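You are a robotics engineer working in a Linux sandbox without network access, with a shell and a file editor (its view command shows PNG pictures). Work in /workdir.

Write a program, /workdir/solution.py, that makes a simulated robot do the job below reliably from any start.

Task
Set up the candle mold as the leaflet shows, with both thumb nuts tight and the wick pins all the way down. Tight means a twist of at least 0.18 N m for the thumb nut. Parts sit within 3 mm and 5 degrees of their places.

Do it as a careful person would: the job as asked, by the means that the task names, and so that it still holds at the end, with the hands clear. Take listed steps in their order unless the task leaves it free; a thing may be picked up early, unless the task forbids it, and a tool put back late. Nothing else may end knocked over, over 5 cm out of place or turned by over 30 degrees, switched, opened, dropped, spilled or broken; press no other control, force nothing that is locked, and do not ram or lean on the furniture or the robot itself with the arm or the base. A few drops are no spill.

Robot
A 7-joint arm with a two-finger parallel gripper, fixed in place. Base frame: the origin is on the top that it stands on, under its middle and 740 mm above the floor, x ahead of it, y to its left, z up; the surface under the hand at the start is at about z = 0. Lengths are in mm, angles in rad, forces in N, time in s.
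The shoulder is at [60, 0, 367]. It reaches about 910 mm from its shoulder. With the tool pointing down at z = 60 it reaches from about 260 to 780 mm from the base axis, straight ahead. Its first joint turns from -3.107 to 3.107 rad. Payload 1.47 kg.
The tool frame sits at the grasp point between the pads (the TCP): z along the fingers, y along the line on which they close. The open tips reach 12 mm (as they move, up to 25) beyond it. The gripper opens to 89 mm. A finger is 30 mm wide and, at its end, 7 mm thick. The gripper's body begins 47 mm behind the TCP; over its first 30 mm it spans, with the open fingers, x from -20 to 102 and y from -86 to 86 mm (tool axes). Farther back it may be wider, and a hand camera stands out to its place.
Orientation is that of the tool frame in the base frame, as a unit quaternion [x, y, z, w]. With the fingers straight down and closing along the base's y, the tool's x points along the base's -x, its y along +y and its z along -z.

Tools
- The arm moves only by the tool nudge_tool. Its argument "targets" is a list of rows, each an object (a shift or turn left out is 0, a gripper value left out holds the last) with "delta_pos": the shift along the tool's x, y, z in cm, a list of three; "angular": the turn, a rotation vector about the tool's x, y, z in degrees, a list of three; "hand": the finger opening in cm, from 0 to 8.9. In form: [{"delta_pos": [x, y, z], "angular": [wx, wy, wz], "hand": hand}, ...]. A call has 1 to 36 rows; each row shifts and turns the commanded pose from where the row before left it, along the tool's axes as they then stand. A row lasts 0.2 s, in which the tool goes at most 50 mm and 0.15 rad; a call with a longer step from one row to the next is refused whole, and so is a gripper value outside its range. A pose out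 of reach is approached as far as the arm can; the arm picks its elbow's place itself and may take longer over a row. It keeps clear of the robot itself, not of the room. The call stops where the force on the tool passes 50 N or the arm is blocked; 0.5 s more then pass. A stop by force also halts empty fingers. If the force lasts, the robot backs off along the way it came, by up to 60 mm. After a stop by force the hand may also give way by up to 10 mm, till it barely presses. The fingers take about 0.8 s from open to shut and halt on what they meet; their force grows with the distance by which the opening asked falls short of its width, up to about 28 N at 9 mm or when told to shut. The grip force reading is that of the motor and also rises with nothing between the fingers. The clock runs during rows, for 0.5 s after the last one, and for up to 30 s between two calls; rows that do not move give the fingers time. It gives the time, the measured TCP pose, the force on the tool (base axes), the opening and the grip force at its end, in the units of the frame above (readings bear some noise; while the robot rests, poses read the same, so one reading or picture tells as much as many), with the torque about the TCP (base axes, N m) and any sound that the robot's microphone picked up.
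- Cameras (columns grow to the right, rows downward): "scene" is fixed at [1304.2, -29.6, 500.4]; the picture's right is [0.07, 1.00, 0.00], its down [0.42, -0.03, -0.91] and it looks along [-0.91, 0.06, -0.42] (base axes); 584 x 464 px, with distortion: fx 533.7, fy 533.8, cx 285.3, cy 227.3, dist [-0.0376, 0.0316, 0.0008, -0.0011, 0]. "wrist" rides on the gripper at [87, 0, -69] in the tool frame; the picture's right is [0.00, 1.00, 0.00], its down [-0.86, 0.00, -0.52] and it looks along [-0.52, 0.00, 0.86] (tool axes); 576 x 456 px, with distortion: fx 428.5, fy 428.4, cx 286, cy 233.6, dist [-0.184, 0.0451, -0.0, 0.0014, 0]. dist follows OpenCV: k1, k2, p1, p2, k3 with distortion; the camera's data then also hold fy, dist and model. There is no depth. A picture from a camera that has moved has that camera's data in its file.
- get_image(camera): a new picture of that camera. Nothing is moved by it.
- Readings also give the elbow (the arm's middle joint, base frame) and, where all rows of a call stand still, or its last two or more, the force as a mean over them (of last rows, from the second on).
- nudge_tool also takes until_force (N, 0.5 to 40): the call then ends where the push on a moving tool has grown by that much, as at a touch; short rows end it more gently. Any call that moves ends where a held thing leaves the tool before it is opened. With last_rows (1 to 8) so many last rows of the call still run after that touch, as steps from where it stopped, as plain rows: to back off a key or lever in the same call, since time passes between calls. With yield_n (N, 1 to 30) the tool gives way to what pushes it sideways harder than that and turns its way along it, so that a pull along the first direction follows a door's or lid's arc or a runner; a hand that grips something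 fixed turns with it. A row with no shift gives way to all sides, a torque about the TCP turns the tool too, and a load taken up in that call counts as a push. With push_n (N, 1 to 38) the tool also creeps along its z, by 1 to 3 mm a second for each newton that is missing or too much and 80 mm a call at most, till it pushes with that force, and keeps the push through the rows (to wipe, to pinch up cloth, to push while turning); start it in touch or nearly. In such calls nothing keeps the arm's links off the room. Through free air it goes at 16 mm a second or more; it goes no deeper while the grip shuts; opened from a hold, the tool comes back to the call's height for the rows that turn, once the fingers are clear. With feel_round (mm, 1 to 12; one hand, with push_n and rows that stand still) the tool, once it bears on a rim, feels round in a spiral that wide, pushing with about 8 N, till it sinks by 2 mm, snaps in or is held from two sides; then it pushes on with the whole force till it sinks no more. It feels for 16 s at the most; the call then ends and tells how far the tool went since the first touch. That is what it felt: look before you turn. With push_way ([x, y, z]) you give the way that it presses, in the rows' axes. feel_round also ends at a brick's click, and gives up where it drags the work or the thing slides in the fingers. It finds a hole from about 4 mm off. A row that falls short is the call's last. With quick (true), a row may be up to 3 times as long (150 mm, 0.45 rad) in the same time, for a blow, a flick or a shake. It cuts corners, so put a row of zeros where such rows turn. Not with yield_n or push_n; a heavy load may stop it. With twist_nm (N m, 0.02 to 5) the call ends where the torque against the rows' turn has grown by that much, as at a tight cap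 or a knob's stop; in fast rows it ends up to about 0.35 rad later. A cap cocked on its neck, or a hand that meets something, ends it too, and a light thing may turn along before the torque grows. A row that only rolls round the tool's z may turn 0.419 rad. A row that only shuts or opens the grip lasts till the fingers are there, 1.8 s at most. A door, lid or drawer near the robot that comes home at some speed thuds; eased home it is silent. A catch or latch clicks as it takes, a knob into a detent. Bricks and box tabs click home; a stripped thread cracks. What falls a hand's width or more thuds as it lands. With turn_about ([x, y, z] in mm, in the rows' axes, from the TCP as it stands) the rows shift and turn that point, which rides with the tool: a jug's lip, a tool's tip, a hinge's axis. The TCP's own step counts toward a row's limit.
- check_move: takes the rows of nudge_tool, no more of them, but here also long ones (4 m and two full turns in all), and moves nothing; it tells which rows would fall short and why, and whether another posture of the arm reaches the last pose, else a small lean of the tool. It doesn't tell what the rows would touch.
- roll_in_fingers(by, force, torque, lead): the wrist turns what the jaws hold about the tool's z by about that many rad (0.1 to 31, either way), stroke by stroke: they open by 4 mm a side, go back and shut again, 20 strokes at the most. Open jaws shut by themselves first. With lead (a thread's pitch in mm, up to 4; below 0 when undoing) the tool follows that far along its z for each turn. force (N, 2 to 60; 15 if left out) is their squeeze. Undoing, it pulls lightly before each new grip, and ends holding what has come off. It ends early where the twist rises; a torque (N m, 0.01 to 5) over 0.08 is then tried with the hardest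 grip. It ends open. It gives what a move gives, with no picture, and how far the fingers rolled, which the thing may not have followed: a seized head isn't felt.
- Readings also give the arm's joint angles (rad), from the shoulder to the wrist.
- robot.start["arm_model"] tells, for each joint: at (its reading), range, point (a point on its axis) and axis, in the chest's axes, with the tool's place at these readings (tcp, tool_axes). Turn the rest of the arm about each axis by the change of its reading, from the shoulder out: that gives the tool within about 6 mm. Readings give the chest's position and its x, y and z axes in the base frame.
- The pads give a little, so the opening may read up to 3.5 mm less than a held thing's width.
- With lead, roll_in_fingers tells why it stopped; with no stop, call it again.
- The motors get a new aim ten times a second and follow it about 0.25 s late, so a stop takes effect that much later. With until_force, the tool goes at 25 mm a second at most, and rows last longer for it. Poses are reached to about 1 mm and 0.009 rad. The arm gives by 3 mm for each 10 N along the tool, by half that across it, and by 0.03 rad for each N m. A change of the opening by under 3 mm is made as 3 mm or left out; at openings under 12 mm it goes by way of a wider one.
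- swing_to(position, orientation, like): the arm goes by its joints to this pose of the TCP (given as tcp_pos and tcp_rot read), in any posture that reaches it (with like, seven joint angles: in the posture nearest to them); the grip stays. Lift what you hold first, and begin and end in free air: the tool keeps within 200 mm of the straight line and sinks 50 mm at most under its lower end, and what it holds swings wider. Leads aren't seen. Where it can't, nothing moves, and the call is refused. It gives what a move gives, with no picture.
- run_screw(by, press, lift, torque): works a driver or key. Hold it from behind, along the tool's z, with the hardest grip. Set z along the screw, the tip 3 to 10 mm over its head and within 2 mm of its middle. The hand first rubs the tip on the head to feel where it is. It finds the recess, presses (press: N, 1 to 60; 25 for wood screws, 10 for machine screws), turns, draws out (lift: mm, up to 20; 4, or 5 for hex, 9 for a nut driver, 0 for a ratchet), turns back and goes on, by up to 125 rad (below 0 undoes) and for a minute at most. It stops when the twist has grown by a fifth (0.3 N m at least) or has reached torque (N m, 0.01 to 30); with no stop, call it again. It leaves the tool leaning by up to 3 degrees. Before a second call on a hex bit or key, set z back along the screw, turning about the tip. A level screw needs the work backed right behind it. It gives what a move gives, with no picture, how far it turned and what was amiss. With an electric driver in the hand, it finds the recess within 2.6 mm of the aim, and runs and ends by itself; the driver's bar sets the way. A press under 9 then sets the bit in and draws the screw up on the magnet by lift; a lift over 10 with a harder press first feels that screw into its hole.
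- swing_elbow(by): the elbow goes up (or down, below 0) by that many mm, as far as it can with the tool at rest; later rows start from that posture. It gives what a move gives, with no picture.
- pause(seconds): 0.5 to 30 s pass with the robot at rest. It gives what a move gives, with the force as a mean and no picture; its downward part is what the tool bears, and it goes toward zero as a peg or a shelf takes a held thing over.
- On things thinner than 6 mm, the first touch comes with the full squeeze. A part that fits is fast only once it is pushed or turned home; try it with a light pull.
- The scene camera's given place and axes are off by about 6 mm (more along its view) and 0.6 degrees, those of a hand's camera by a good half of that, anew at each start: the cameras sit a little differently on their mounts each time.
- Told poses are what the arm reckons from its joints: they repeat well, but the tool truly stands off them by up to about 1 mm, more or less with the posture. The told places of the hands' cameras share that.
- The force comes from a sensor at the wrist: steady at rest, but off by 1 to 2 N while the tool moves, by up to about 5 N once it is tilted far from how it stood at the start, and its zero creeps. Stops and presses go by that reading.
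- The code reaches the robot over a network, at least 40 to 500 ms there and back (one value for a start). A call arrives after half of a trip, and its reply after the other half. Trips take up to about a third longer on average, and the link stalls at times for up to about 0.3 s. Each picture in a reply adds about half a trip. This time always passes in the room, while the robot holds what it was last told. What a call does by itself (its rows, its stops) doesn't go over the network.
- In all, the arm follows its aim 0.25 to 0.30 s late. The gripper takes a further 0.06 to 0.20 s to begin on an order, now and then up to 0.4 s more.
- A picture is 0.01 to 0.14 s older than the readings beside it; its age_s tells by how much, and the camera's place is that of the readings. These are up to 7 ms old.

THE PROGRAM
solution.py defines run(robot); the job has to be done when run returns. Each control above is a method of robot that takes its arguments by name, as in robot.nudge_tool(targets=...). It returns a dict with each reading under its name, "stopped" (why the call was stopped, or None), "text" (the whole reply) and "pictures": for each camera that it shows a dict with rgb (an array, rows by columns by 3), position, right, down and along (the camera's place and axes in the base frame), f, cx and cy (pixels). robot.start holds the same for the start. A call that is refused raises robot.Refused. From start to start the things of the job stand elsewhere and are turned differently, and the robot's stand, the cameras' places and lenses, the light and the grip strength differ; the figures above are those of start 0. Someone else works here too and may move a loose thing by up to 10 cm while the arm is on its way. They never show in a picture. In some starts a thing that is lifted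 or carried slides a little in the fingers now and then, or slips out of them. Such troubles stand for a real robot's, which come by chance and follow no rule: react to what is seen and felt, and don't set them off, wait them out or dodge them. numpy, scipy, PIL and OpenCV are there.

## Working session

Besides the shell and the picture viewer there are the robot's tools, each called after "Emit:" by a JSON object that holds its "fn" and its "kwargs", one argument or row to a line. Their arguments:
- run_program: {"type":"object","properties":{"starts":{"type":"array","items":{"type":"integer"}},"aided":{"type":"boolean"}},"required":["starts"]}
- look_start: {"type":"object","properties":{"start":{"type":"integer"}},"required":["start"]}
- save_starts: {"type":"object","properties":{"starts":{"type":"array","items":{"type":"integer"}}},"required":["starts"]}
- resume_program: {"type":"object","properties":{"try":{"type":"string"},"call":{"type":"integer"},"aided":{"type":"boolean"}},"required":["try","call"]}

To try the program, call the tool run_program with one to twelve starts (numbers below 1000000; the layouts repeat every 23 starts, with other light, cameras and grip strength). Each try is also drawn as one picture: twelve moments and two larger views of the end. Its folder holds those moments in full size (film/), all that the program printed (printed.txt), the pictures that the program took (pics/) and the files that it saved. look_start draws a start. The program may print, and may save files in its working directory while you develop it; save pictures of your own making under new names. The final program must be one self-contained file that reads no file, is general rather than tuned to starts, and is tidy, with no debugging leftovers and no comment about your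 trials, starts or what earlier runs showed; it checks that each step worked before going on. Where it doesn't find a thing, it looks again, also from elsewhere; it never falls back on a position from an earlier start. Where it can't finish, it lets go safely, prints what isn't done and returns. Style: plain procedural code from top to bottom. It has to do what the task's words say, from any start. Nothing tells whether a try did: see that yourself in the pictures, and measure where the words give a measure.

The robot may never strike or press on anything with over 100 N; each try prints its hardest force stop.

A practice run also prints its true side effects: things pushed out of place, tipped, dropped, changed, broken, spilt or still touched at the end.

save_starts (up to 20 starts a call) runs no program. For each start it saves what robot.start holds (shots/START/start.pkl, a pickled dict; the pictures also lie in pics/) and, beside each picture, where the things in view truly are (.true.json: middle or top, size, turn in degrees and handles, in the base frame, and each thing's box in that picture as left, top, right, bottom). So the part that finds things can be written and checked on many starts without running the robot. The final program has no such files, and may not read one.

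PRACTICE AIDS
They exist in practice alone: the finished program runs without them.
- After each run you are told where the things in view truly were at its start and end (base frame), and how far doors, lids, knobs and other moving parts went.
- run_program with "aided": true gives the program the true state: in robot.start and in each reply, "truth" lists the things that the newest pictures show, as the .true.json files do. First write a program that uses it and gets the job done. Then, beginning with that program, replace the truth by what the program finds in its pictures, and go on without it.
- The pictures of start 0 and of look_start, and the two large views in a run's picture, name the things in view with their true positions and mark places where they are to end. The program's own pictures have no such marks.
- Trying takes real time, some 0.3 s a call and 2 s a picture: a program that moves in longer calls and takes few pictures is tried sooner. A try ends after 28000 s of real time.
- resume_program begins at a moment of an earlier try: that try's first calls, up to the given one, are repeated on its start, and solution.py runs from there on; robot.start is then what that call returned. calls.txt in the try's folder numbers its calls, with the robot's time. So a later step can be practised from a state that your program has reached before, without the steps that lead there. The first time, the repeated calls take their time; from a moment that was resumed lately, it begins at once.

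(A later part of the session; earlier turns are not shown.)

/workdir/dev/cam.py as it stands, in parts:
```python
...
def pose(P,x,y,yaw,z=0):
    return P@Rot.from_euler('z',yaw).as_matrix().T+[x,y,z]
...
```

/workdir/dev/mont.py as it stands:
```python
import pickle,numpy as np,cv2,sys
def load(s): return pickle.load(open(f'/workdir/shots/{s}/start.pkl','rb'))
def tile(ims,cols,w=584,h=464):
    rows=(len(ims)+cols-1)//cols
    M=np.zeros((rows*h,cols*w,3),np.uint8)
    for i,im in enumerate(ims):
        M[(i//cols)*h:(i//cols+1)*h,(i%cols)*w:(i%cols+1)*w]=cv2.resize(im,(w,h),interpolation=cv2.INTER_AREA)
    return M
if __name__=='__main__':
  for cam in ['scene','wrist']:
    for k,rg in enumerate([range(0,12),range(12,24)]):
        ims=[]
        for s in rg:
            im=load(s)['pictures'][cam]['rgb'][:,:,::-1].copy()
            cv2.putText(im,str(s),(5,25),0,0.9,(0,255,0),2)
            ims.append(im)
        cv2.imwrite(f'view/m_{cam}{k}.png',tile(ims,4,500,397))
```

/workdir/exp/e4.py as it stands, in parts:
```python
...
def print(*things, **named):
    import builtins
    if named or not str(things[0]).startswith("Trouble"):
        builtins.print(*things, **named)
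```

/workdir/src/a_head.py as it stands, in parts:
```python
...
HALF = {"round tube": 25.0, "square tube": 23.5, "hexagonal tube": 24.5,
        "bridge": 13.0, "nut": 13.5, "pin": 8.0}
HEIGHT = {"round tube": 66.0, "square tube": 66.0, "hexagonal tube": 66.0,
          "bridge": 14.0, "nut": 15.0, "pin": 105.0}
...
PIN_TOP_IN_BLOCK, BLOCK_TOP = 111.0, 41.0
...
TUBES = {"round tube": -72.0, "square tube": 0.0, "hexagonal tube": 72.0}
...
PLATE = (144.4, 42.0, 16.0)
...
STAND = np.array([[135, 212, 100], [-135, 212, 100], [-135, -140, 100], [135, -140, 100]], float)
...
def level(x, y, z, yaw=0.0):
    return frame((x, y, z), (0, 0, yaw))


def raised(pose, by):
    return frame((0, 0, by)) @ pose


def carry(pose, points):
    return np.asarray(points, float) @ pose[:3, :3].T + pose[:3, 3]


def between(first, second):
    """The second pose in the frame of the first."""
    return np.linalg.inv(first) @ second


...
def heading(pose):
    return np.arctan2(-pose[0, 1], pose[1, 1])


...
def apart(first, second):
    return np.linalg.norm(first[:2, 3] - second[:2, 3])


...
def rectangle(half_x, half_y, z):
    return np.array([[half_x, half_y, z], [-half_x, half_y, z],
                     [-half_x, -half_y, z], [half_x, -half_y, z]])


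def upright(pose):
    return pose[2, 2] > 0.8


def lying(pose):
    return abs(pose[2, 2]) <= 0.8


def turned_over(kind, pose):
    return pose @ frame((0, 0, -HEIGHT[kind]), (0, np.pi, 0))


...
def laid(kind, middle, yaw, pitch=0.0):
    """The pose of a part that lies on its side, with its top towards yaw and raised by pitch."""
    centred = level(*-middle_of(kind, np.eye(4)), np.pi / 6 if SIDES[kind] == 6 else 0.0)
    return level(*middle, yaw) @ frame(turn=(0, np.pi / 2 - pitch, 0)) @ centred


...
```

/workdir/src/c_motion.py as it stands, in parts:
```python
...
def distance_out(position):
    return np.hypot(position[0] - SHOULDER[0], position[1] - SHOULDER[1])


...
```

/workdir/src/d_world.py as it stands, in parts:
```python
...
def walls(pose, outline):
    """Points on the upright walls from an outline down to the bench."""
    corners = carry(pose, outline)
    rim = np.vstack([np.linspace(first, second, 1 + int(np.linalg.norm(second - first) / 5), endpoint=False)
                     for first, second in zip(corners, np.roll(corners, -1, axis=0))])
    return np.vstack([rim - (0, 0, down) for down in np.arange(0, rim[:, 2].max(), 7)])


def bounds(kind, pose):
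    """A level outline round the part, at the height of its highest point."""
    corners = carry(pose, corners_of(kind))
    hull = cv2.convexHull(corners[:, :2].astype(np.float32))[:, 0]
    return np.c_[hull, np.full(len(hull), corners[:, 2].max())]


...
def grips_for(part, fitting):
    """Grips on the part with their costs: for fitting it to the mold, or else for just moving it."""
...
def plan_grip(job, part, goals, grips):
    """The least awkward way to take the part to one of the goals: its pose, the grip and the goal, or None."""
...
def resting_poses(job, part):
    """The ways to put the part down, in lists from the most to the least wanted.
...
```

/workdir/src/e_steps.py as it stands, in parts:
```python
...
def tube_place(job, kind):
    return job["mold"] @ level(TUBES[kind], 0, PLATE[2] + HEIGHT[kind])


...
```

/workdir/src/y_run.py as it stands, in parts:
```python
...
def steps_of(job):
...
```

Emit:
{"fn": "run_program", "kwargs": {
  "starts": [115,116,118,119,120,121,122,123,124,125,126,129]
}}

```text
start 115: the program ran to its end; ended at 839 s after 311 calls; force stops 0; side effects: none; picture: runs/029_start115/film.png
truly, at the start (base frame, mm): round mold tube middle [322.0, -67.0, 33.0], turned -163.0 degrees; square mold tube middle [425.0, 230.0, 33.0], turned 89.0 degrees; hexagonal mold tube middle [233.0, 160.0, 33.0], turned 136.0 degrees; wick bridge middle [531.0, -125.0, 7.0], turned 142.0 degrees; wick pin middle [697.0, 134.0, 59.0], turned 0.0 degrees; wick pin middle [749.0, 133.0, 59.0], turned 0.0 degrees; wick pin middle [802.0, 134.0, 59.0], turned 0.0 degrees; thumb nut middle [764.0, -38.0, 8.0], turned 48.0 degrees; thumb nut middle [623.0, 46.0, 8.0], turned -53.0 degrees; leaflet middle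 [414.0, 398.0, 133.0], turned 7.0 degrees
truly, at the end (base frame, mm): round mold tube middle [378.0, 93.0, 49.0], turned -133.0 degrees; square mold tube middle [450.0, 93.0, 49.0], turned 90.0 degrees; hexagonal mold tube middle [522.0, 93.0, 49.0], turned 120.0 degrees; wick bridge middle [450.0, 92.0, 89.0], turned 180.0 degrees; wick pin middle [379.0, 93.0, 69.0], turned 5.0 degrees; wick pin middle [451.0, 92.0, 69.0], turned 29.0 degrees; wick pin middle [523.0, 93.0, 69.0], turned -29.0 degrees; thumb nut middle [575.0, 93.0, 103.0], turned 139.0 degrees; thumb nut middle [325.0, 93.0, 103.0], turned 10.0 degrees; leaflet middle [414.0, 398.0, 133.0], turned 7.0 degrees
The mold is set up.
cpu 21 calls 311 pictures 59

start 116: the program ran to its end; ended at 970 s after 320 calls; force stops 0; side effects: none; picture: runs/029_start116/film.png
truly, at the start (base frame, mm): round mold tube middle [745.0, 211.0, 33.0], turned -76.0 degrees; square mold tube middle [608.0, 38.0, 33.0], turned -64.0 degrees; hexagonal mold tube middle [568.0, 384.0, 33.0], turned 41.0 degrees; wick bridge middle [402.0, 268.0, 7.0], turned 78.0 degrees; wick pin middle [380.0, -93.0, 59.0], turned -135.0 degrees; wick pin middle [343.0, -129.0, 59.0], turned -135.0 degrees; wick pin middle [305.0, -167.0, 59.0], turned -135.0 degrees; thumb nut middle [166.0, -166.0, 8.0], turned -159.0 degrees; thumb nut middle [333.0, 58.0, 8.0], turned 101.0 degrees
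truly, at the end (base frame, mm): round mold tube middle [577.0, 162.0, 49.0], turned -76.0 degrees; square mold tube middle [526.0, 111.0, 49.0], turned -45.0 degrees; hexagonal mold tube middle [475.0, 60.0, 49.0], turned 45.0 degrees; wick bridge middle [525.0, 111.0, 89.0], turned 45.0 degrees; wick pin middle [526.0, 111.0, 69.0], turned -112.0 degrees; wick pin middle [475.0, 60.0, 69.0], turned -91.0 degrees; wick pin middle [577.0, 162.0, 69.0], turned -79.0 degrees; thumb nut middle [437.0, 23.0, 103.0], turned -57.0 degrees; thumb nut middle [614.0, 199.0, 103.0], turned 105.0 degrees; leaflet middle [743.0, -95.0, 133.0], turned -139.0 degrees
truly, parts that move: kitchen scale tare button slides from 0 (shut) to 2 (open) mm: -0 at the start, -0 to -0 on the way, -0 at the end
The mold is set up.
cpu 24 calls 320 pictures 60

start 118: the program ran to its end; ended at 730 s after 383 calls; force stops 0; side effects: none; picture: runs/029_start118/film.png
truly, at the start (base frame, mm): round mold tube middle [248.0, 729.0, 33.0], turned 80.0 degrees; square mold tube middle [411.0, 500.0, 33.0], turned -88.0 degrees; hexagonal mold tube middle [151.0, 646.0, 33.0], turned 135.0 degrees; wick bridge middle [114.0, 442.0, 7.0], turned 114.0 degrees; wick pin middle [334.0, 203.0, 59.0], turned -90.0 degrees; wick pin middle [333.0, 151.0, 59.0], turned -90.0 degrees; wick pin middle [334.0, 98.0, 59.0], turned -90.0 degrees; thumb nut middle [215.0, 267.0, 8.0], turned 37.0 degrees; thumb nut middle [382.0, 410.0, 8.0], turned -59.0 degrees; leaflet middle [602.0, 475.0, 133.0], turned -88.0 degrees
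truly, at the end (base frame, mm): round mold tube middle [293.0, 522.0, 49.0], turned 69.0 degrees; square mold tube middle [293.0, 450.0, 49.0], turned 0.0 degrees; hexagonal mold tube middle [293.0, 378.0, 49.0], turned 150.0 degrees; wick bridge middle [294.0, 451.0, 89.0], turned 90.0 degrees; wick pin middle [334.0, 203.0, 59.0], turned -90.0 degrees; wick pin middle [333.0, 151.0, 59.0], turned -90.0 degrees; wick pin middle [334.0, 98.0, 59.0], turned -90.0 degrees; thumb nut middle [215.0, 267.0, 8.0], turned 37.0 degrees; thumb nut middle [353.0, 381.0, 13.0], turned -44.0 degrees; leaflet middle [602.0, 475.0, 133.0], turned -88.0 degrees
Trouble: a swing was stopped: the held thing left the tool; the commanded pose is now the measured one
Trouble: a move was stopped: stopped in row 4: the held thing left the tool; the commanded pose is now the measured one
Trouble: there is no room to grip the first nut
Trouble: there is no room to grip the first nut
Trouble: there is no room to grip the first nut
Trouble: there is no room to grip the first nut
Trouble: there is no room to grip the first nut
Trouble: there is no room to grip the first nut
Trouble: there is no room to grip the first nut
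Not done: starting the first nut on its stud; starting the second nut on its stud; tightening the nuts; pushing the first pin down; pushing the second pin down; pushing the third pin down; taking the hand away
cpu 139 calls 383 pictures 92

start 119: the program ran to its end; ended at 863 s after 364 calls; force stops 0; side effects: none; picture: runs/029_start119/film.png
truly, at the start (base frame, mm): round mold tube middle [284.0, 791.0, 33.0], turned -165.0 degrees; square mold tube middle [387.0, 415.0, 33.0], turned 115.0 degrees; hexagonal mold tube middle [189.0, 570.0, 33.0], turned -61.0 degrees; wick bridge middle [154.0, 334.0, 7.0], turned -56.0 degrees; wick pin middle [334.0, 203.0, 59.0], turned -90.0 degrees; wick pin middle [333.0, 151.0, 59.0], turned -90.0 degrees; wick pin middle [334.0, 98.0, 59.0], turned -90.0 degrees; thumb nut middle [433.0, 197.0, 8.0], turned -49.0 degrees; thumb nut middle [450.0, 257.0, 8.0], turned 55.0 degrees; leaflet middle [560.0, 553.0, 133.0], turned -85.0 degrees
truly, at the end (base frame, mm): round mold tube middle [293.0, 522.0, 49.0], turned -179.0 degrees; square mold tube middle [293.0, 450.0, 49.0], turned 180.0 degrees; hexagonal mold tube middle [293.0, 378.0, 49.0], turned -30.0 degrees; wick bridge middle [294.0, 450.0, 89.0], turned -90.0 degrees; wick pin middle [294.0, 379.0, 69.0], turned -67.0 degrees; wick pin middle [293.0, 451.0, 69.0], turned -57.0 degrees; wick pin middle [293.0, 523.0, 69.0], turned -45.0 degrees; thumb nut middle [293.0, 325.0, 103.0], turned 51.0 degrees; thumb nut middle [293.0, 575.0, 103.0], turned 106.0 degrees; leaflet middle [560.0, 553.0, 133.0], turned -85.0 degrees
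The mold is set up.
cpu 22 calls 364 pictures 72

start 120: the program ran to its end; ended at 855 s after 326 calls; force stops 0; side effects: none; picture: runs/029_start120/film.png
truly, at the start (base frame, mm): round mold tube middle [330.0, 685.0, 33.0], turned -117.0 degrees; square mold tube middle [417.0, 526.0, 33.0], turned -39.0 degrees; hexagonal mold tube middle [334.0, 588.0, 33.0], turned -166.0 degrees; wick pin middle [334.0, 103.0, 59.0], turned -90.0 degrees; wick pin middle [333.0, 51.0, 59.0], turned -90.0 degrees; wick pin middle [334.0, -2.0, 59.0], turned -90.0 degrees; thumb nut middle [400.0, 60.0, 8.0], turned -108.0 degrees; thumb nut middle [377.0, 204.0, 8.0], turned 48.0 degrees; leaflet middle [575.0, 258.0, 133.0], turned -97.0 degrees
truly, at the end (base frame, mm): round mold tube middle [293.0, 422.0, 49.0], turned -132.0 degrees; square mold tube middle [293.0, 350.0, 49.0], turned 0.0 degrees; hexagonal mold tube middle [293.0, 278.0, 49.0], turned -150.0 degrees; wick bridge middle [293.0, 351.0, 89.0], turned -90.0 degrees; wick pin middle [294.0, 279.0, 69.0], turned -62.0 degrees; wick pin middle [294.0, 351.0, 69.0], turned -55.0 degrees; wick pin middle [293.0, 423.0, 69.0], turned -47.0 degrees; thumb nut middle [293.0, 225.0, 103.0], turned 33.0 degrees; thumb nut middle [293.0, 475.0, 103.0], turned 104.0 degrees; leaflet middle [575.0, 258.0, 133.0], turned -97.0 degrees
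Trouble: a move was stopped: stopped in row 4: the held thing left the tool; the commanded pose is now the measured one
The mold is set up.
cpu 28 calls 326 pictures 64

start 121: the program ran to its end; ended at 910 s after 359 calls; force stops 0; side effects: none; picture: runs/029_start121/film.png
truly, at the start (base frame, mm): round mold tube middle [259.0, 189.0, 33.0], turned 135.0 degrees; square mold tube middle [313.0, 426.0, 33.0], turned -157.0 degrees; hexagonal mold tube middle [47.0, 303.0, 33.0], turned 169.0 degrees; wick bridge middle [601.0, 128.0, 7.0], turned 153.0 degrees; wick pin middle [597.0, 334.0, 59.0], turned 0.0 degrees; wick pin middle [649.0, 333.0, 59.0], turned 0.0 degrees; wick pin middle [702.0, 334.0, 59.0], turned 0.0 degrees; thumb nut middle [410.0, 439.0, 8.0], turned -23.0 degrees; thumb nut middle [468.0, 463.0, 8.0], turned -116.0 degrees; leaflet middle [385.0, 608.0, 133.0], turned -1.0 degrees; milk pan middle [-150.0, 565.0, 49.0], turned 160.0 degrees
truly, at the end (base frame, mm): round mold tube middle [278.0, 293.0, 49.0], turned 135.0 degrees; square mold tube middle [350.0, 293.0, 49.0], turned 180.0 degrees; hexagonal mold tube middle [422.0, 293.0, 49.0], turned 60.0 degrees; wick bridge middle [350.0, 293.0, 89.0], turned -180.0 degrees; wick pin middle [278.0, 292.0, 69.0], turned 24.0 degrees; wick pin middle [350.0, 293.0, 69.0], turned 15.0 degrees; wick pin middle [423.0, 293.0, 69.0], turned 2.0 degrees; thumb nut middle [225.0, 293.0, 103.0], turned 8.0 degrees; thumb nut middle [475.0, 293.0, 103.0], turned 9.0 degrees; leaflet middle [385.0, 608.0, 133.0], turned -1.0 degrees
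The mold is set up.
cpu 25 calls 359 pictures 72

start 122: the program ran to its end; ended at 884 s after 330 calls; force stops 0; side effects: none; picture: runs/029_start122/film.png
truly, at the start (base frame, mm): round mold tube middle [101.0, 767.0, 33.0], turned 54.0 degrees; square mold tube middle [408.0, 538.0, 33.0], turned 88.0 degrees; hexagonal mold tube middle [104.0, 654.0, 33.0], turned 156.0 degrees; wick bridge middle [214.0, 518.0, 7.0], turned -87.0 degrees; wick pin middle [334.0, 303.0, 59.0], turned -90.0 degrees; wick pin middle [334.0, 251.0, 59.0], turned -90.0 degrees; wick pin middle [334.0, 198.0, 59.0], turned -90.0 degrees; thumb nut middle [443.0, 399.0, 8.0], turned 116.0 degrees; thumb nut middle [154.0, 428.0, 8.0], turned -143.0 degrees
truly, at the end (base frame, mm): round mold tube middle [293.0, 622.0, 49.0], turned 39.0 degrees; square mold tube middle [293.0, 550.0, 49.0], turned 90.0 degrees; hexagonal mold tube middle [293.0, 478.0, 49.0], turned 150.0 degrees; wick bridge middle [293.0, 551.0, 89.0], turned -90.0 degrees; wick pin middle [294.0, 479.0, 69.0], turned -73.0 degrees; wick pin middle [293.0, 623.0, 69.0], turned -60.0 degrees; wick pin middle [294.0, 551.0, 69.0], turned -69.0 degrees; thumb nut middle [293.0, 425.0, 103.0], turned -176.0 degrees; thumb nut middle [293.0, 675.0, 103.0], turned -162.0 degrees; leaflet middle [611.0, 451.0, 133.0], turned -88.0 degrees
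truly, parts that move: kitchen scale tare button slides from 0 (shut) to 2 (open) mm: -0 at the start, -0 to -0 on the way, -0 at the end
Trouble: the fingers did not close on the second nut
The mold is set up.
cpu 24 calls 330 pictures 62

start 123: the program ran to its end; ended at 1174 s after 430 calls; force stops 0; side effects: none; picture: runs/029_start123/film.png
truly, at the start (base frame, mm): round mold tube middle [248.0, 764.0, 33.0], turned 138.0 degrees; square mold tube middle [106.0, 708.0, 33.0], turned -81.0 degrees; hexagonal mold tube middle [347.0, 568.0, 33.0], turned -167.0 degrees; wick bridge middle [65.0, 435.0, 7.0], turned -61.0 degrees; wick pin middle [284.0, 253.0, 59.0], turned -90.0 degrees; wick pin middle [284.0, 201.0, 59.0], turned -90.0 degrees; wick pin middle [284.0, 148.0, 59.0], turned -90.0 degrees; thumb nut middle [328.0, 432.0, 8.0], turned 113.0 degrees; thumb nut middle [341.0, 155.0, 8.0], turned 54.0 degrees; kitchen scale middle [515.0, -20.0, 9.0], turned -100.0 degrees; kitchen scale tare button middle [421.0, -59.0, 19.0], slid to -0.0 (shut 0.0, open 2.0)
truly, at the end (base frame, mm): round mold tube middle [243.0, 572.0, 49.0], turned 122.0 degrees; square mold tube middle [243.0, 500.0, 49.0], turned -90.0 degrees; hexagonal mold tube middle [244.0, 428.0, 49.0], turned 30.0 degrees; wick bridge middle [243.0, 501.0, 89.0], turned -90.0 degrees; wick pin middle [242.0, 573.0, 69.0], turned -61.0 degrees; wick pin middle [243.0, 501.0, 69.0], turned -60.0 degrees; wick pin middle [243.0, 429.0, 69.0], turned -51.0 degrees; thumb nut middle [243.0, 625.0, 103.0], turned 157.0 degrees; thumb nut middle [243.0, 375.0, 103.0], turned -172.0 degrees; leaflet middle [573.0, 546.0, 133.0], turned -90.0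 degrees
truly, parts that move: kitchen scale tare button slides from 0 (shut) to 2 (open) mm: -0 at the start, -0 to -0 on the way, -0 at the end
Trouble: a move was stopped: stopped in row 4: the held thing left the tool; the commanded pose is now the measured one
Trouble: a move was stopped: stopped in row 4: the held thing left the tool; the commanded pose is now the measured one
Trouble: a move was stopped: stopped in row 4: the held thing left the tool; the commanded pose is now the measured one
The mold is set up.
cpu 45 calls 430 pictures 81

start 124: the program ran to its end; ended at 993 s after 383 calls; force stops 0; side effects: none; picture: runs/029_start124/film.png
truly, at the start (base frame, mm): round mold tube middle [251.0, 142.0, 33.0], turned -100.0 degrees; square mold tube middle [229.0, 255.0, 33.0], turned -76.0 degrees; hexagonal mold tube middle [267.0, 17.0, 33.0], turned 91.0 degrees; wick bridge middle [465.0, 4.0, 7.0], turned 1.0 degrees; wick pin middle [697.0, 134.0, 59.0], turned 0.0 degrees; wick pin middle [749.0, 133.0, 59.0], turned 0.0 degrees; wick pin middle [802.0, 134.0, 59.0], turned 0.0 degrees; thumb nut middle [693.0, 33.0, 8.0], turned -120.0 degrees; thumb nut middle [667.0, -45.0, 8.0], turned 123.0 degrees
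truly, at the end (base frame, mm): round mold tube middle [378.0, 93.0, 49.0], turned -101.0 degrees; square mold tube middle [450.0, 93.0, 49.0], turned -90.0 degrees; hexagonal mold tube middle [522.0, 93.0, 49.0], turned 120.0 degrees; wick bridge middle [451.0, 93.0, 89.0], turned 0.0 degrees; wick pin middle [379.0, 92.0, 69.0], turned 3.0 degrees; wick pin middle [451.0, 93.0, 69.0], turned 8.0 degrees; wick pin middle [523.0, 93.0, 69.0], turned 3.0 degrees; thumb nut middle [575.0, 93.0, 103.0], turned -38.0 degrees; thumb nut middle [325.0, 93.0, 103.0], turned 146.0 degrees; leaflet middle [465.0, 411.0, 133.0], turned 3.0 degrees
Trouble: the fingers did not close on the bridge
Trouble: a swing was stopped: the held thing left the tool; the commanded pose is now the measured one
The mold is set up.
cpu 25 calls 383 pictures 73

start 125: the program ran to its end; ended at 922 s after 351 calls; force stops 0; side effects: none; picture: runs/029_start125/film.png
truly, at the start (base frame, mm): round mold tube middle [336.0, 309.0, 33.0], turned 135.0 degrees; square mold tube middle [104.0, 342.0, 33.0], turned -59.0 degrees; hexagonal mold tube middle [214.0, 316.0, 33.0], turned 70.0 degrees; wick bridge middle [303.0, -30.0, 7.0], turned -161.0 degrees; wick pin middle [597.0, 234.0, 59.0], turned 0.0 degrees; wick pin middle [649.0, 233.0, 59.0], turned 0.0 degrees; wick pin middle [702.0, 234.0, 59.0], turned 0.0 degrees; thumb nut middle [717.0, 82.0, 8.0], turned 179.0 degrees; thumb nut middle [426.0, 287.0, 8.0], turned 59.0 degrees; leaflet middle [431.0, 481.0, 133.0], turned 5.0 degrees
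truly, at the end (base frame, mm): round mold tube middle [278.0, 193.0, 49.0], turned 150.0 degrees; square mold tube middle [350.0, 193.0, 49.0], turned -180.0 degrees; hexagonal mold tube middle [422.0, 193.0, 49.0], turned -60.0 degrees; wick bridge middle [349.0, 193.0, 89.0], turned 180.0 degrees; wick pin middle [277.0, 193.0, 69.0], turned 25.0 degrees; wick pin middle [349.0, 193.0, 69.0], turned 12.0 degrees; wick pin middle [422.0, 193.0, 69.0], turned 10.0 degrees; thumb nut middle [475.0, 193.0, 103.0], turned -137.0 degrees; thumb nut middle [225.0, 193.0, 103.0], turned 90.0 degrees; leaflet middle [431.0, 481.0, 133.0], turned 5.0 degrees
Trouble: the hand met something on its way to the round tube
The mold is set up.
cpu 26 calls 351 pictures 67

start 126: the program ran to its end; ended at 870 s after 342 calls; force stops 0; side effects: none; picture: runs/029_start126/film.png
truly, at the start (base frame, mm): round mold tube middle [118.0, 276.0, 33.0], turned 87.0 degrees; square mold tube middle [84.0, 363.0, 33.0], turned -82.0 degrees; hexagonal mold tube middle [243.0, 378.0, 33.0], turned -137.0 degrees; wick bridge middle [497.0, 116.0, 7.0], turned 6.0 degrees; wick pin middle [597.0, 334.0, 59.0], turned 0.0 degrees; wick pin middle [649.0, 333.0, 59.0], turned 0.0 degrees; wick pin middle [702.0, 334.0, 59.0], turned 0.0 degrees; thumb nut middle [664.0, 398.0, 8.0], turned 32.0 degrees; thumb nut middle [563.0, 195.0, 8.0], turned -125.0 degrees; leaflet middle [351.0, 577.0, 133.0], turned 1.0 degrees
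truly, at the end (base frame, mm): round mold tube middle [278.0, 293.0, 49.0], turned 45.0 degrees; square mold tube middle [350.0, 293.0, 49.0], turned 180.0 degrees; hexagonal mold tube middle [422.0, 293.0, 49.0], turned 120.0 degrees; wick bridge middle [350.0, 293.0, 89.0], turned 0.0 degrees; wick pin middle [278.0, 294.0, 69.0], turned 24.0 degrees; wick pin middle [350.0, 294.0, 69.0], turned 15.0 degrees; wick pin middle [422.0, 294.0, 69.0], turned 18.0 degrees; thumb nut middle [475.0, 293.0, 103.0], turned 160.0 degrees; thumb nut middle [225.0, 293.0, 103.0], turned -79.0 degrees; leaflet middle [351.0, 577.0, 133.0], turned 1.0 degrees
truly, parts that move: kitchen scale tare button slides from 0 (shut) to 2 (open) mm: -0 at the start, -0 to -0 on the way, -0 at the end
Trouble: the fingers did not close on the round tube
The mold is set up.
cpu 25 calls 342 pictures 64

start 129: the program ran to its end; ended at 863 s after 326 calls; force stops 0; side effects: none; picture: runs/029_start129/film.png
truly, at the start (base frame, mm): round mold tube middle [309.0, 141.0, 33.0], turned 4.0 degrees; square mold tube middle [376.0, -101.0, 33.0], turned -51.0 degrees; hexagonal mold tube middle [548.0, 15.0, 33.0], turned 118.0 degrees; wick bridge middle [473.0, -314.0, 7.0], turned 127.0 degrees; wick pin middle [658.0, -186.0, 59.0], turned -45.0 degrees; wick pin middle [695.0, -223.0, 59.0], turned -45.0 degrees; wick pin middle [733.0, -260.0, 59.0], turned -45.0 degrees; thumb nut middle [613.0, -55.0, 8.0], turned -121.0 degrees; thumb nut middle [721.0, -67.0, 8.0], turned -91.0 degrees; leaflet middle [594.0, 183.0, 133.0], turned -46.0 degrees
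truly, at the end (base frame, mm): round mold tube middle [403.0, 10.0, 49.0], turned -26.0 degrees; square mold tube middle [455.0, -40.0, 49.0], turned -45.0 degrees; hexagonal mold tube middle [506.0, -91.0, 49.0], turned 135.0 degrees; wick bridge middle [455.0, -41.0, 89.0], turned 135.0 degrees; wick pin middle [404.0, 10.0, 69.0], turned -13.0 degrees; wick pin middle [455.0, -40.0, 69.0], turned -31.0 degrees; wick pin middle [506.0, -91.0, 69.0], turned -17.0 degrees; thumb nut middle [366.0, 48.0, 103.0], turned -86.0 degrees; thumb nut middle [543.0, -129.0, 103.0], turned 8.0 degrees; leaflet middle [594.0, 183.0, 133.0], turned -46.0 degrees
The mold is set up.
cpu 23 calls 326 pictures 62
```

```bash
cd /workdir; sed -n '/== 6/,$p' runs/029_start118/trace.txt | cut -c1-200 | head -70; ls runs/029_start118/*.pkl; ls runs/029_start118/pics | tail -5
```

```text
[199] == 6 t 374.00
[199]   plan first nut 0.65 tilt -0.00 0.00 at [ 0.    0.   12.32] rolls 0.39 -0.12
[202]   check every row is in reach
[203]   seen [ 0.24 -0.36  0.  ] [-0.  0.  0.]
[207]   regrip 26.80 0.31
[211]   gripped 24.80 moved [0.1  0.61 0.45] fit 0.80
[213] !! a move was stopped: stopped in row 4: the held thing left the tool; the commanded pose is now the measured one
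[218]   nut at [-1.05  0.96] 2.80 0.27
[231]   hint first nut [350.31 383.85  16.01] 0.76
[235]   close look 1 first nut [350.31 383.85  13.5 ] 0.00
[238]   close look 2 first nut [350.31 383.85  13.5 ] 0.71 [352.09 382.31  13.19] [-0.71 -0.7   0.04]
[238]   plan first nut inf
[238]   plan first nut inf
[238]   plan first nut inf
[238]   plan first nut inf
[238] !! there is no room to grip the first nut
[242]   nut at [-0.92  1.13] 5.49 0.27
[255]   hint first nut [351.01 383.47  13.85] 0.77
[259]   close look 1 first nut [351.01 383.47  13.5 ] 0.00
[262]   close look 2 first nut [351.01 383.47  13.5 ] 0.72 [352.12 382.23  12.84] [-0.71 -0.71  0.03]
[262]   plan first nut inf
[262]   plan first nut inf
[262]   plan first nut inf
[262]   plan first nut inf
[262] !! there is no room to grip the first nut
[266]   nut at [-0.58  0.59] 9.21 0.25
[279]   hint first nut [350.48 383.64  14.19] 0.78
[283]   close look 1 first nut [350.48 383.64  13.5 ] 0.00
[286]   close look 2 first nut [350.48 383.64  13.5 ] 0.74 [351.99 382.19  12.67] [-0.71 -0.71  0.05]
[286]   plan first nut inf
[286]   plan first nut inf
[286]   plan first nut inf
[286]   plan first nut inf
[286] !! there is no room to grip the first nut
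[290]   nut at [-0.8   0.92] 4.31 0.25
[303]   hint first nut [350.98 383.54  13.67] 0.80
[307]   close look 1 first nut [350.98 383.54  13.5 ] 0.00
[310]   close look 2 first nut [350.98 383.54  13.5 ] 0.71 [352.27 382.19  13.23] [-0.71 -0.7   0.03]
[310]   plan first nut inf
[310]   plan first nut inf
[310]   plan first nut inf
[310]   plan first nut inf
[310] !! there is no room to grip the first nut
[314]   nut at [-0.86  0.1 ] 6.76 0.25
[327]   hint first nut [349.99 384.05  16.1 ] 0.78
[331]   close look 1 first nut [349.99 384.05  13.5 ] 0.00
[334]   close look 2 first nut [349.99 384.05  13.5 ] 0.73 [352.13 382.19  13.08] [-0.71 -0.71  0.04]
[334]   plan first nut inf
[334]   plan first nut inf
[334]   plan first nut inf
[334]   plan first nut inf
[334] !! there is no room to grip the first nut
[338]   nut at [-1.11  0.81] 3.96 0.27
[351]   hint first nut [349.05 385.21  18.32] 0.73
[355]   close look 1 first nut [349.05 385.21  13.5 ] 0.00
[358]   close look 2 first nut [349.05 385.21  13.5 ] 0.72 [348.87 378.94  12.59] [ 0.71  0.71 -0.01]
[358]   plan first nut inf
[358]   plan first nut inf
[358]   plan first nut inf
[358]   plan first nut inf
[358] !! there is no room to grip the first nut
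[362]   nut at [-0.78 -0.04] 5.36 0.25
[375]   hint first nut [350.68 383.77  14.52] 0.77
[379]   close look 1 first nut [350.68 383.77  13.5 ] 0.00
[382]   close look 2 first nut [350.68 383.77  13.5 ] 0.74 [352.15 382.31  13.15] [-0.71 -0.7   0.03]
[382]   plan first nut inf
[382]   plan first nut inf
[382]   plan first nut inf
[382]   plan first nut inf
[382] !! there is no room to grip the first nut
runs/029_start118/cal.pkl
runs/029_start118/job_149.pkl
runs/029_start118/job_171.pkl
runs/029_start118/job_174.pkl
runs/029_start118/job_199.pkl
runs/029_start118/job_28.pkl
runs/029_start118/job_50.pkl
runs/029_start118/log.pkl
421_wrist.png
426_wrist.json
426_wrist.png
429_wrist.json
429_wrist.png
```

View /workdir/runs/029_start118/film.png

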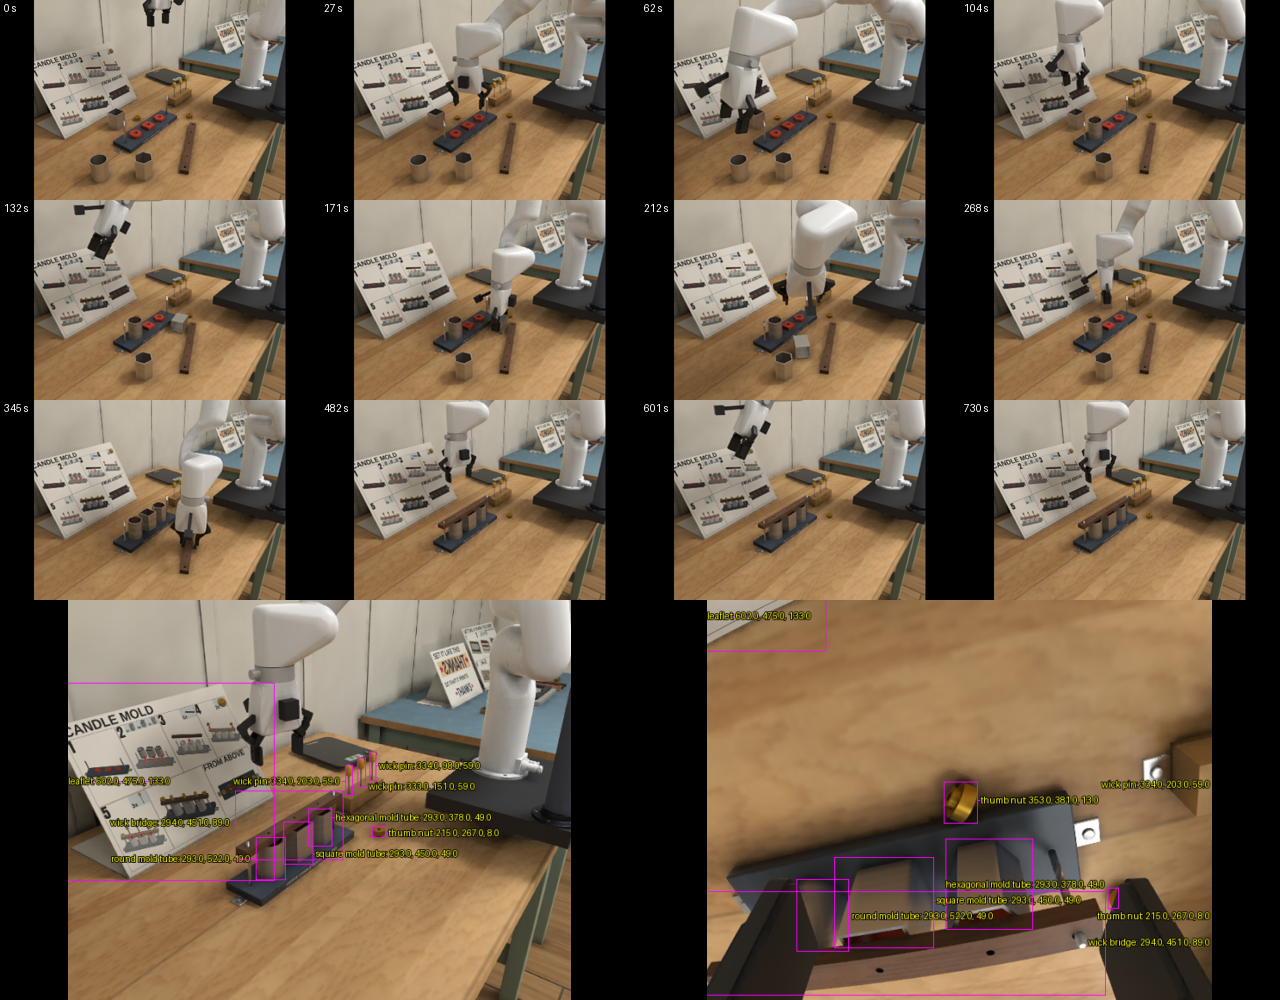

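```bash
cd /workdir; cat > dev/t34.py <<'EOF'
"""planner test: parts that have come to rest against something"""
from lib import *
import lib, multiprocessing as mp, collections
lib.trace=lambda *a:None
def job_at(run,step):
    for f in glob.glob(run+'/job_*.pkl'):
        c,n,j=pickle.load(open(f,'rb'))
        if n==step: return j
def chain(job,part,goal):
    kind=part['kind']; log=[]
    for n in range(6):
        plan=plan_grip(job,part,[raised(goal,30*lying(part['pose']))],grips_for(part,True))
        if plan: return log+['ok']
        for places in resting_poses(job,part):
            plan=plan or plan_grip(job,part,places,grips_for(part,False))
        if not plan: return log+['STUCK']
        place=plan[2]; part['pose']=turned_over(kind,place) if kind in TUBES and place[2,2]<-.8 else place
        log.append('L' if lying(place) else 'U' if upright(part['pose']) else 'I')
        if QUICK: return log+['ok']
    return log+['LOOP']
QUICK=True
def solid(job,part):
    mold=job['mold']; P=[('plate',walls(mold,rectangle(*PLATE)))]
    P+=[('block',walls(level(*h[:2,3],0,heading(mold)),rectangle(24,21,BLOCK_TOP))) for h in job['block']]
    b,r=job['leaflet']; P.append(('leaflet',carry(b,np.linspace((-210,0,0),(210,0,0),120))))
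    P.append(('stand',walls(np.eye(4),STAND)))
    return [(n,p[p[:,2]<20][:,:2]) for n,p in P]
def setup(a):
    run,step,seed,how=a; rng=np.random.default_rng(seed); job=job_at(run,step)
    if job is None: return None
    st=steps_of(job)[step+1]; part=st[2]; kind=part['kind']
    if part['pose'] is None: return None
    goal=tube_place(job,kind) if kind in TUBES else job['mold']@level(st[-1],0,116.6 if kind=='nut' else 122)
    S=solid(job,part)
    def posed(c,yaw): return laid(kind,(*c,HALF[kind]),yaw) if how=='lie' else turned_over(kind,level(*c,15,yaw)) if how=='inv' else level(*c,HEIGHT[kind],yaw)
    def hit(pose):
        hull=bounds(kind,pose)[:,:2].astype(np.float32); c=hull.mean(0)
        if kind=='pin': hull=cv2.convexHull(carry(pose,[(0,8,0),(0,-8,0),(0,-8,-26),(0,8,-26),(0,0,-105)])[:,:2].astype(np.float32))[:,0]
        m=between(job['mold'],level(*c,0))[:2,3]
        if (abs(m)<(144,42)).all(): return 'plate'
        if (abs(m-(299,41))<(76,21)).all(): return 'block'
        for n,p in S:
            p=p[np.linalg.norm(p-c,axis=1)<70]
            if any(cv2.pointPolygonTest(hull,(float(q[0]),float(q[1])),True)>-0.5 for q in p): return n
    for _ in range(300):
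        u=rng.random()**2; c=part['pose'][:2,3]*(1-u)+goal[:2,3]*u+rng.normal(0,15,2); yaw=rng.uniform(0,6.28); d=rng.uniform(0,6.28); d=np.array([np.cos(d),np.sin(d)])
        if hit(posed(c,yaw)): continue
        for k in range(75):
            what=hit(posed(c+2*d,yaw))
            if what: break
            c=c+2*d
        if what and not any(o is not part and o['pose'] is not None and o['pose'][2,3]<70 and apart(o['pose'],level(*c,0))<HALF[o['kind']]+HALF[kind]+8 for o in job['parts']): break
    else: return None
    part['pose']=posed(c,yaw)
    return job,part,goal,what
def case(a):
    s=setup(a)
    if s is None: return None
    job,part,goal,what=s; pose=part['pose']; t=time.time(); r=chain(job,part,goal); kind=part['kind']
    return ('tube' if kind in TUBES else kind)+' '+a[3],''.join(r),distance_out(pose[:3,3]),time.time()-t,a,between(job['mold'],pose),what,kind
CASES={'n':((6,'lie'),(7,'lie')),'i':((6,'inv'),(7,'inv')),'u':((6,'up'),(7,'up')),'t':((1,'lie'),(2,'lie'),(3,'lie')),'s':((1,'up'),(2,'up'),(3,'up')),'p':((9,'lie'),(10,'lie'),(11,'lie'))}
if __name__=='__main__':
    runs=sorted(glob.glob('runs/026*'))+sorted(glob.glob('runs/029*'))
    A=[(r,s,k+7*s+100*i,how) for i,r in enumerate(runs) for c in sys.argv[1] for s,how in CASES[c] for k in range(int(sys.argv[2]))]
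    R=[r for r in mp.Pool(2).map(case,A) if r]
    for k in sorted({(r[0],r[6]) for r in R}):
        X=[r for r in R if (r[0],r[6])==k]; print(k,len(X),'stuck',sum('ok' not in r[1] for r in X),'max cpu',round(max(r[3] for r in X)))
    pickle.dump(R,open('/tmp/t34.pkl','wb'))
EOF
export OMP_NUM_THREADS=1 OPENBLAS_NUM_THREADS=1; time python3 dev/t34.py niutsp 1
```

```text
('nut inv', 'block') 18 stuck 9 max cpu 3
('nut inv', 'leaflet') 5 stuck 3 max cpu 2
('nut inv', 'plate') 23 stuck 6 max cpu 4
('nut inv', 'stand') 1 stuck 0 max cpu 1
('nut lie', 'block') 18 stuck 13 max cpu 0
('nut lie', 'leaflet') 6 stuck 3 max cpu 0
('nut lie', 'plate') 22 stuck 16 max cpu 0
('nut lie', 'stand') 1 stuck 0 max cpu 0
('nut up', 'block') 18 stuck 14 max cpu 1
('nut up', 'leaflet') 5 stuck 3 max cpu 1
('nut up', 'plate') 23 stuck 21 max cpu 2
('nut up', 'stand') 1 stuck 0 max cpu 0
('pin lie', 'block') 35 stuck 12 max cpu 0
('pin lie', 'leaflet') 3 stuck 0 max cpu 0
('pin lie', 'plate') 30 stuck 5 max cpu 0
('pin lie', 'stand') 1 stuck 1 max cpu 0
('tube lie', 'leaflet') 15 stuck 2 max cpu 0
('tube lie', 'plate') 49 stuck 1 max cpu 0
('tube lie', 'stand') 8 stuck 0 max cpu 0
('tube up', 'leaflet') 12 stuck 0 max cpu 0
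('tube up', 'plate') 52 stuck 1 max cpu 0
('tube up', 'stand') 8 stuck 3 max cpu 0
real	1m43.827s
user	3m21.627s
sys	0m2.833s
```

```bash
cd /workdir; for f in runs/026_start10[58] runs/029_start1{18,20,23,24}; do echo $f; grep -A7 "held thing left" $f/trace.txt | grep "!!\|found\|close look [23]\|confirm" | cut -c1-170; done
```

```text
runs/026_start105
[40] !! a move was stopped: stopped in row 4: the held thing left the tool; the commanded pose is now the measured one
[44]   confirm round tube [-0.76  4.7   0.2 ] 3.19 fit 0.07 1.00
[64]   close look 2 round tube [109.63 342.22  25.  ] 0.89 [111.12 342.1   25.91] [-0.53  0.85 -0.  ]
[260] !! a move was stopped: stopped in row 4: the held thing left the tool; the commanded pose is now the measured one
[278]   found second nut [529.32 125.48] -0.00
runs/026_start108
[151] !! a move was stopped: stopped in row 1: the held thing left the tool; the commanded pose is now the measured one
[169]   found first nut [331.89 389.73] 0.00
[186] !! a move was stopped: stopped in row 4: the held thing left the tool; the commanded pose is now the measured one
[204]   found first nut [354.55 517.26] 10.52
[263] !! a move was stopped: stopped in row 13: the held thing left the tool; the commanded pose is now the measured one
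[280]   found first nut [  5.66 583.75] -0.00
runs/029_start118
[62] !! a swing was stopped: the held thing left the tool; the commanded pose is now the measured one
[66]   confirm square tube [-1.13  1.86  0.  ] -0.85 fit 0.17 1.00
[86]   close look 2 square tube [202.85 362.18  23.5 ] 0.88 [203.57 362.07  24.13] [-0.21  0.98  0.01]
[213] !! a move was stopped: stopped in row 4: the held thing left the tool; the commanded pose is now the measured one
[238]   close look 2 first nut [350.31 383.85  13.5 ] 0.71 [352.09 382.31  13.19] [-0.71 -0.7   0.04]
runs/029_start120
[109] !! a move was stopped: stopped in row 4: the held thing left the tool; the commanded pose is now the measured one
[114]   confirm bridge [-2.83 -0.02 -2.07] -0.67 fit 0.15 0.75
[127]   found bridge [125.29 386.45] 75.19
runs/029_start123
[40] !! a move was stopped: stopped in row 4: the held thing left the tool; the commanded pose is now the measured one
[44]   confirm round tube [0.53 0.43 0.  ] 1.96 fit 0.08 1.00
[57]   found round tube [246.47 758.51] 0.00
[90] !! a move was stopped: stopped in row 4: the held thing left the tool; the commanded pose is now the measured one
[94]   confirm square tube [ 1.97  0.06 -0.  ] -1.44 fit 0.17 0.99
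[107]   found square tube [106.17 706.21] 7.89
[140] !! a move was stopped: stopped in row 4: the held thing left the tool; the commanded pose is now the measured one
[144]   confirm hexagonal tube [-0.31 -3.43  0.31] 0.13 fit 0.12 1.00
[164]   close look 2 hexagonal tube [320.91 543.75  24.5 ] 0.84 [319.34 543.41  32.58] [ 0.95  0.16 -0.28]
runs/029_start124
[198] !! a swing was stopped: the held thing left the tool; the commanded pose is now the measured one
[216]   found second nut [713.53  30.37] -0.00
```

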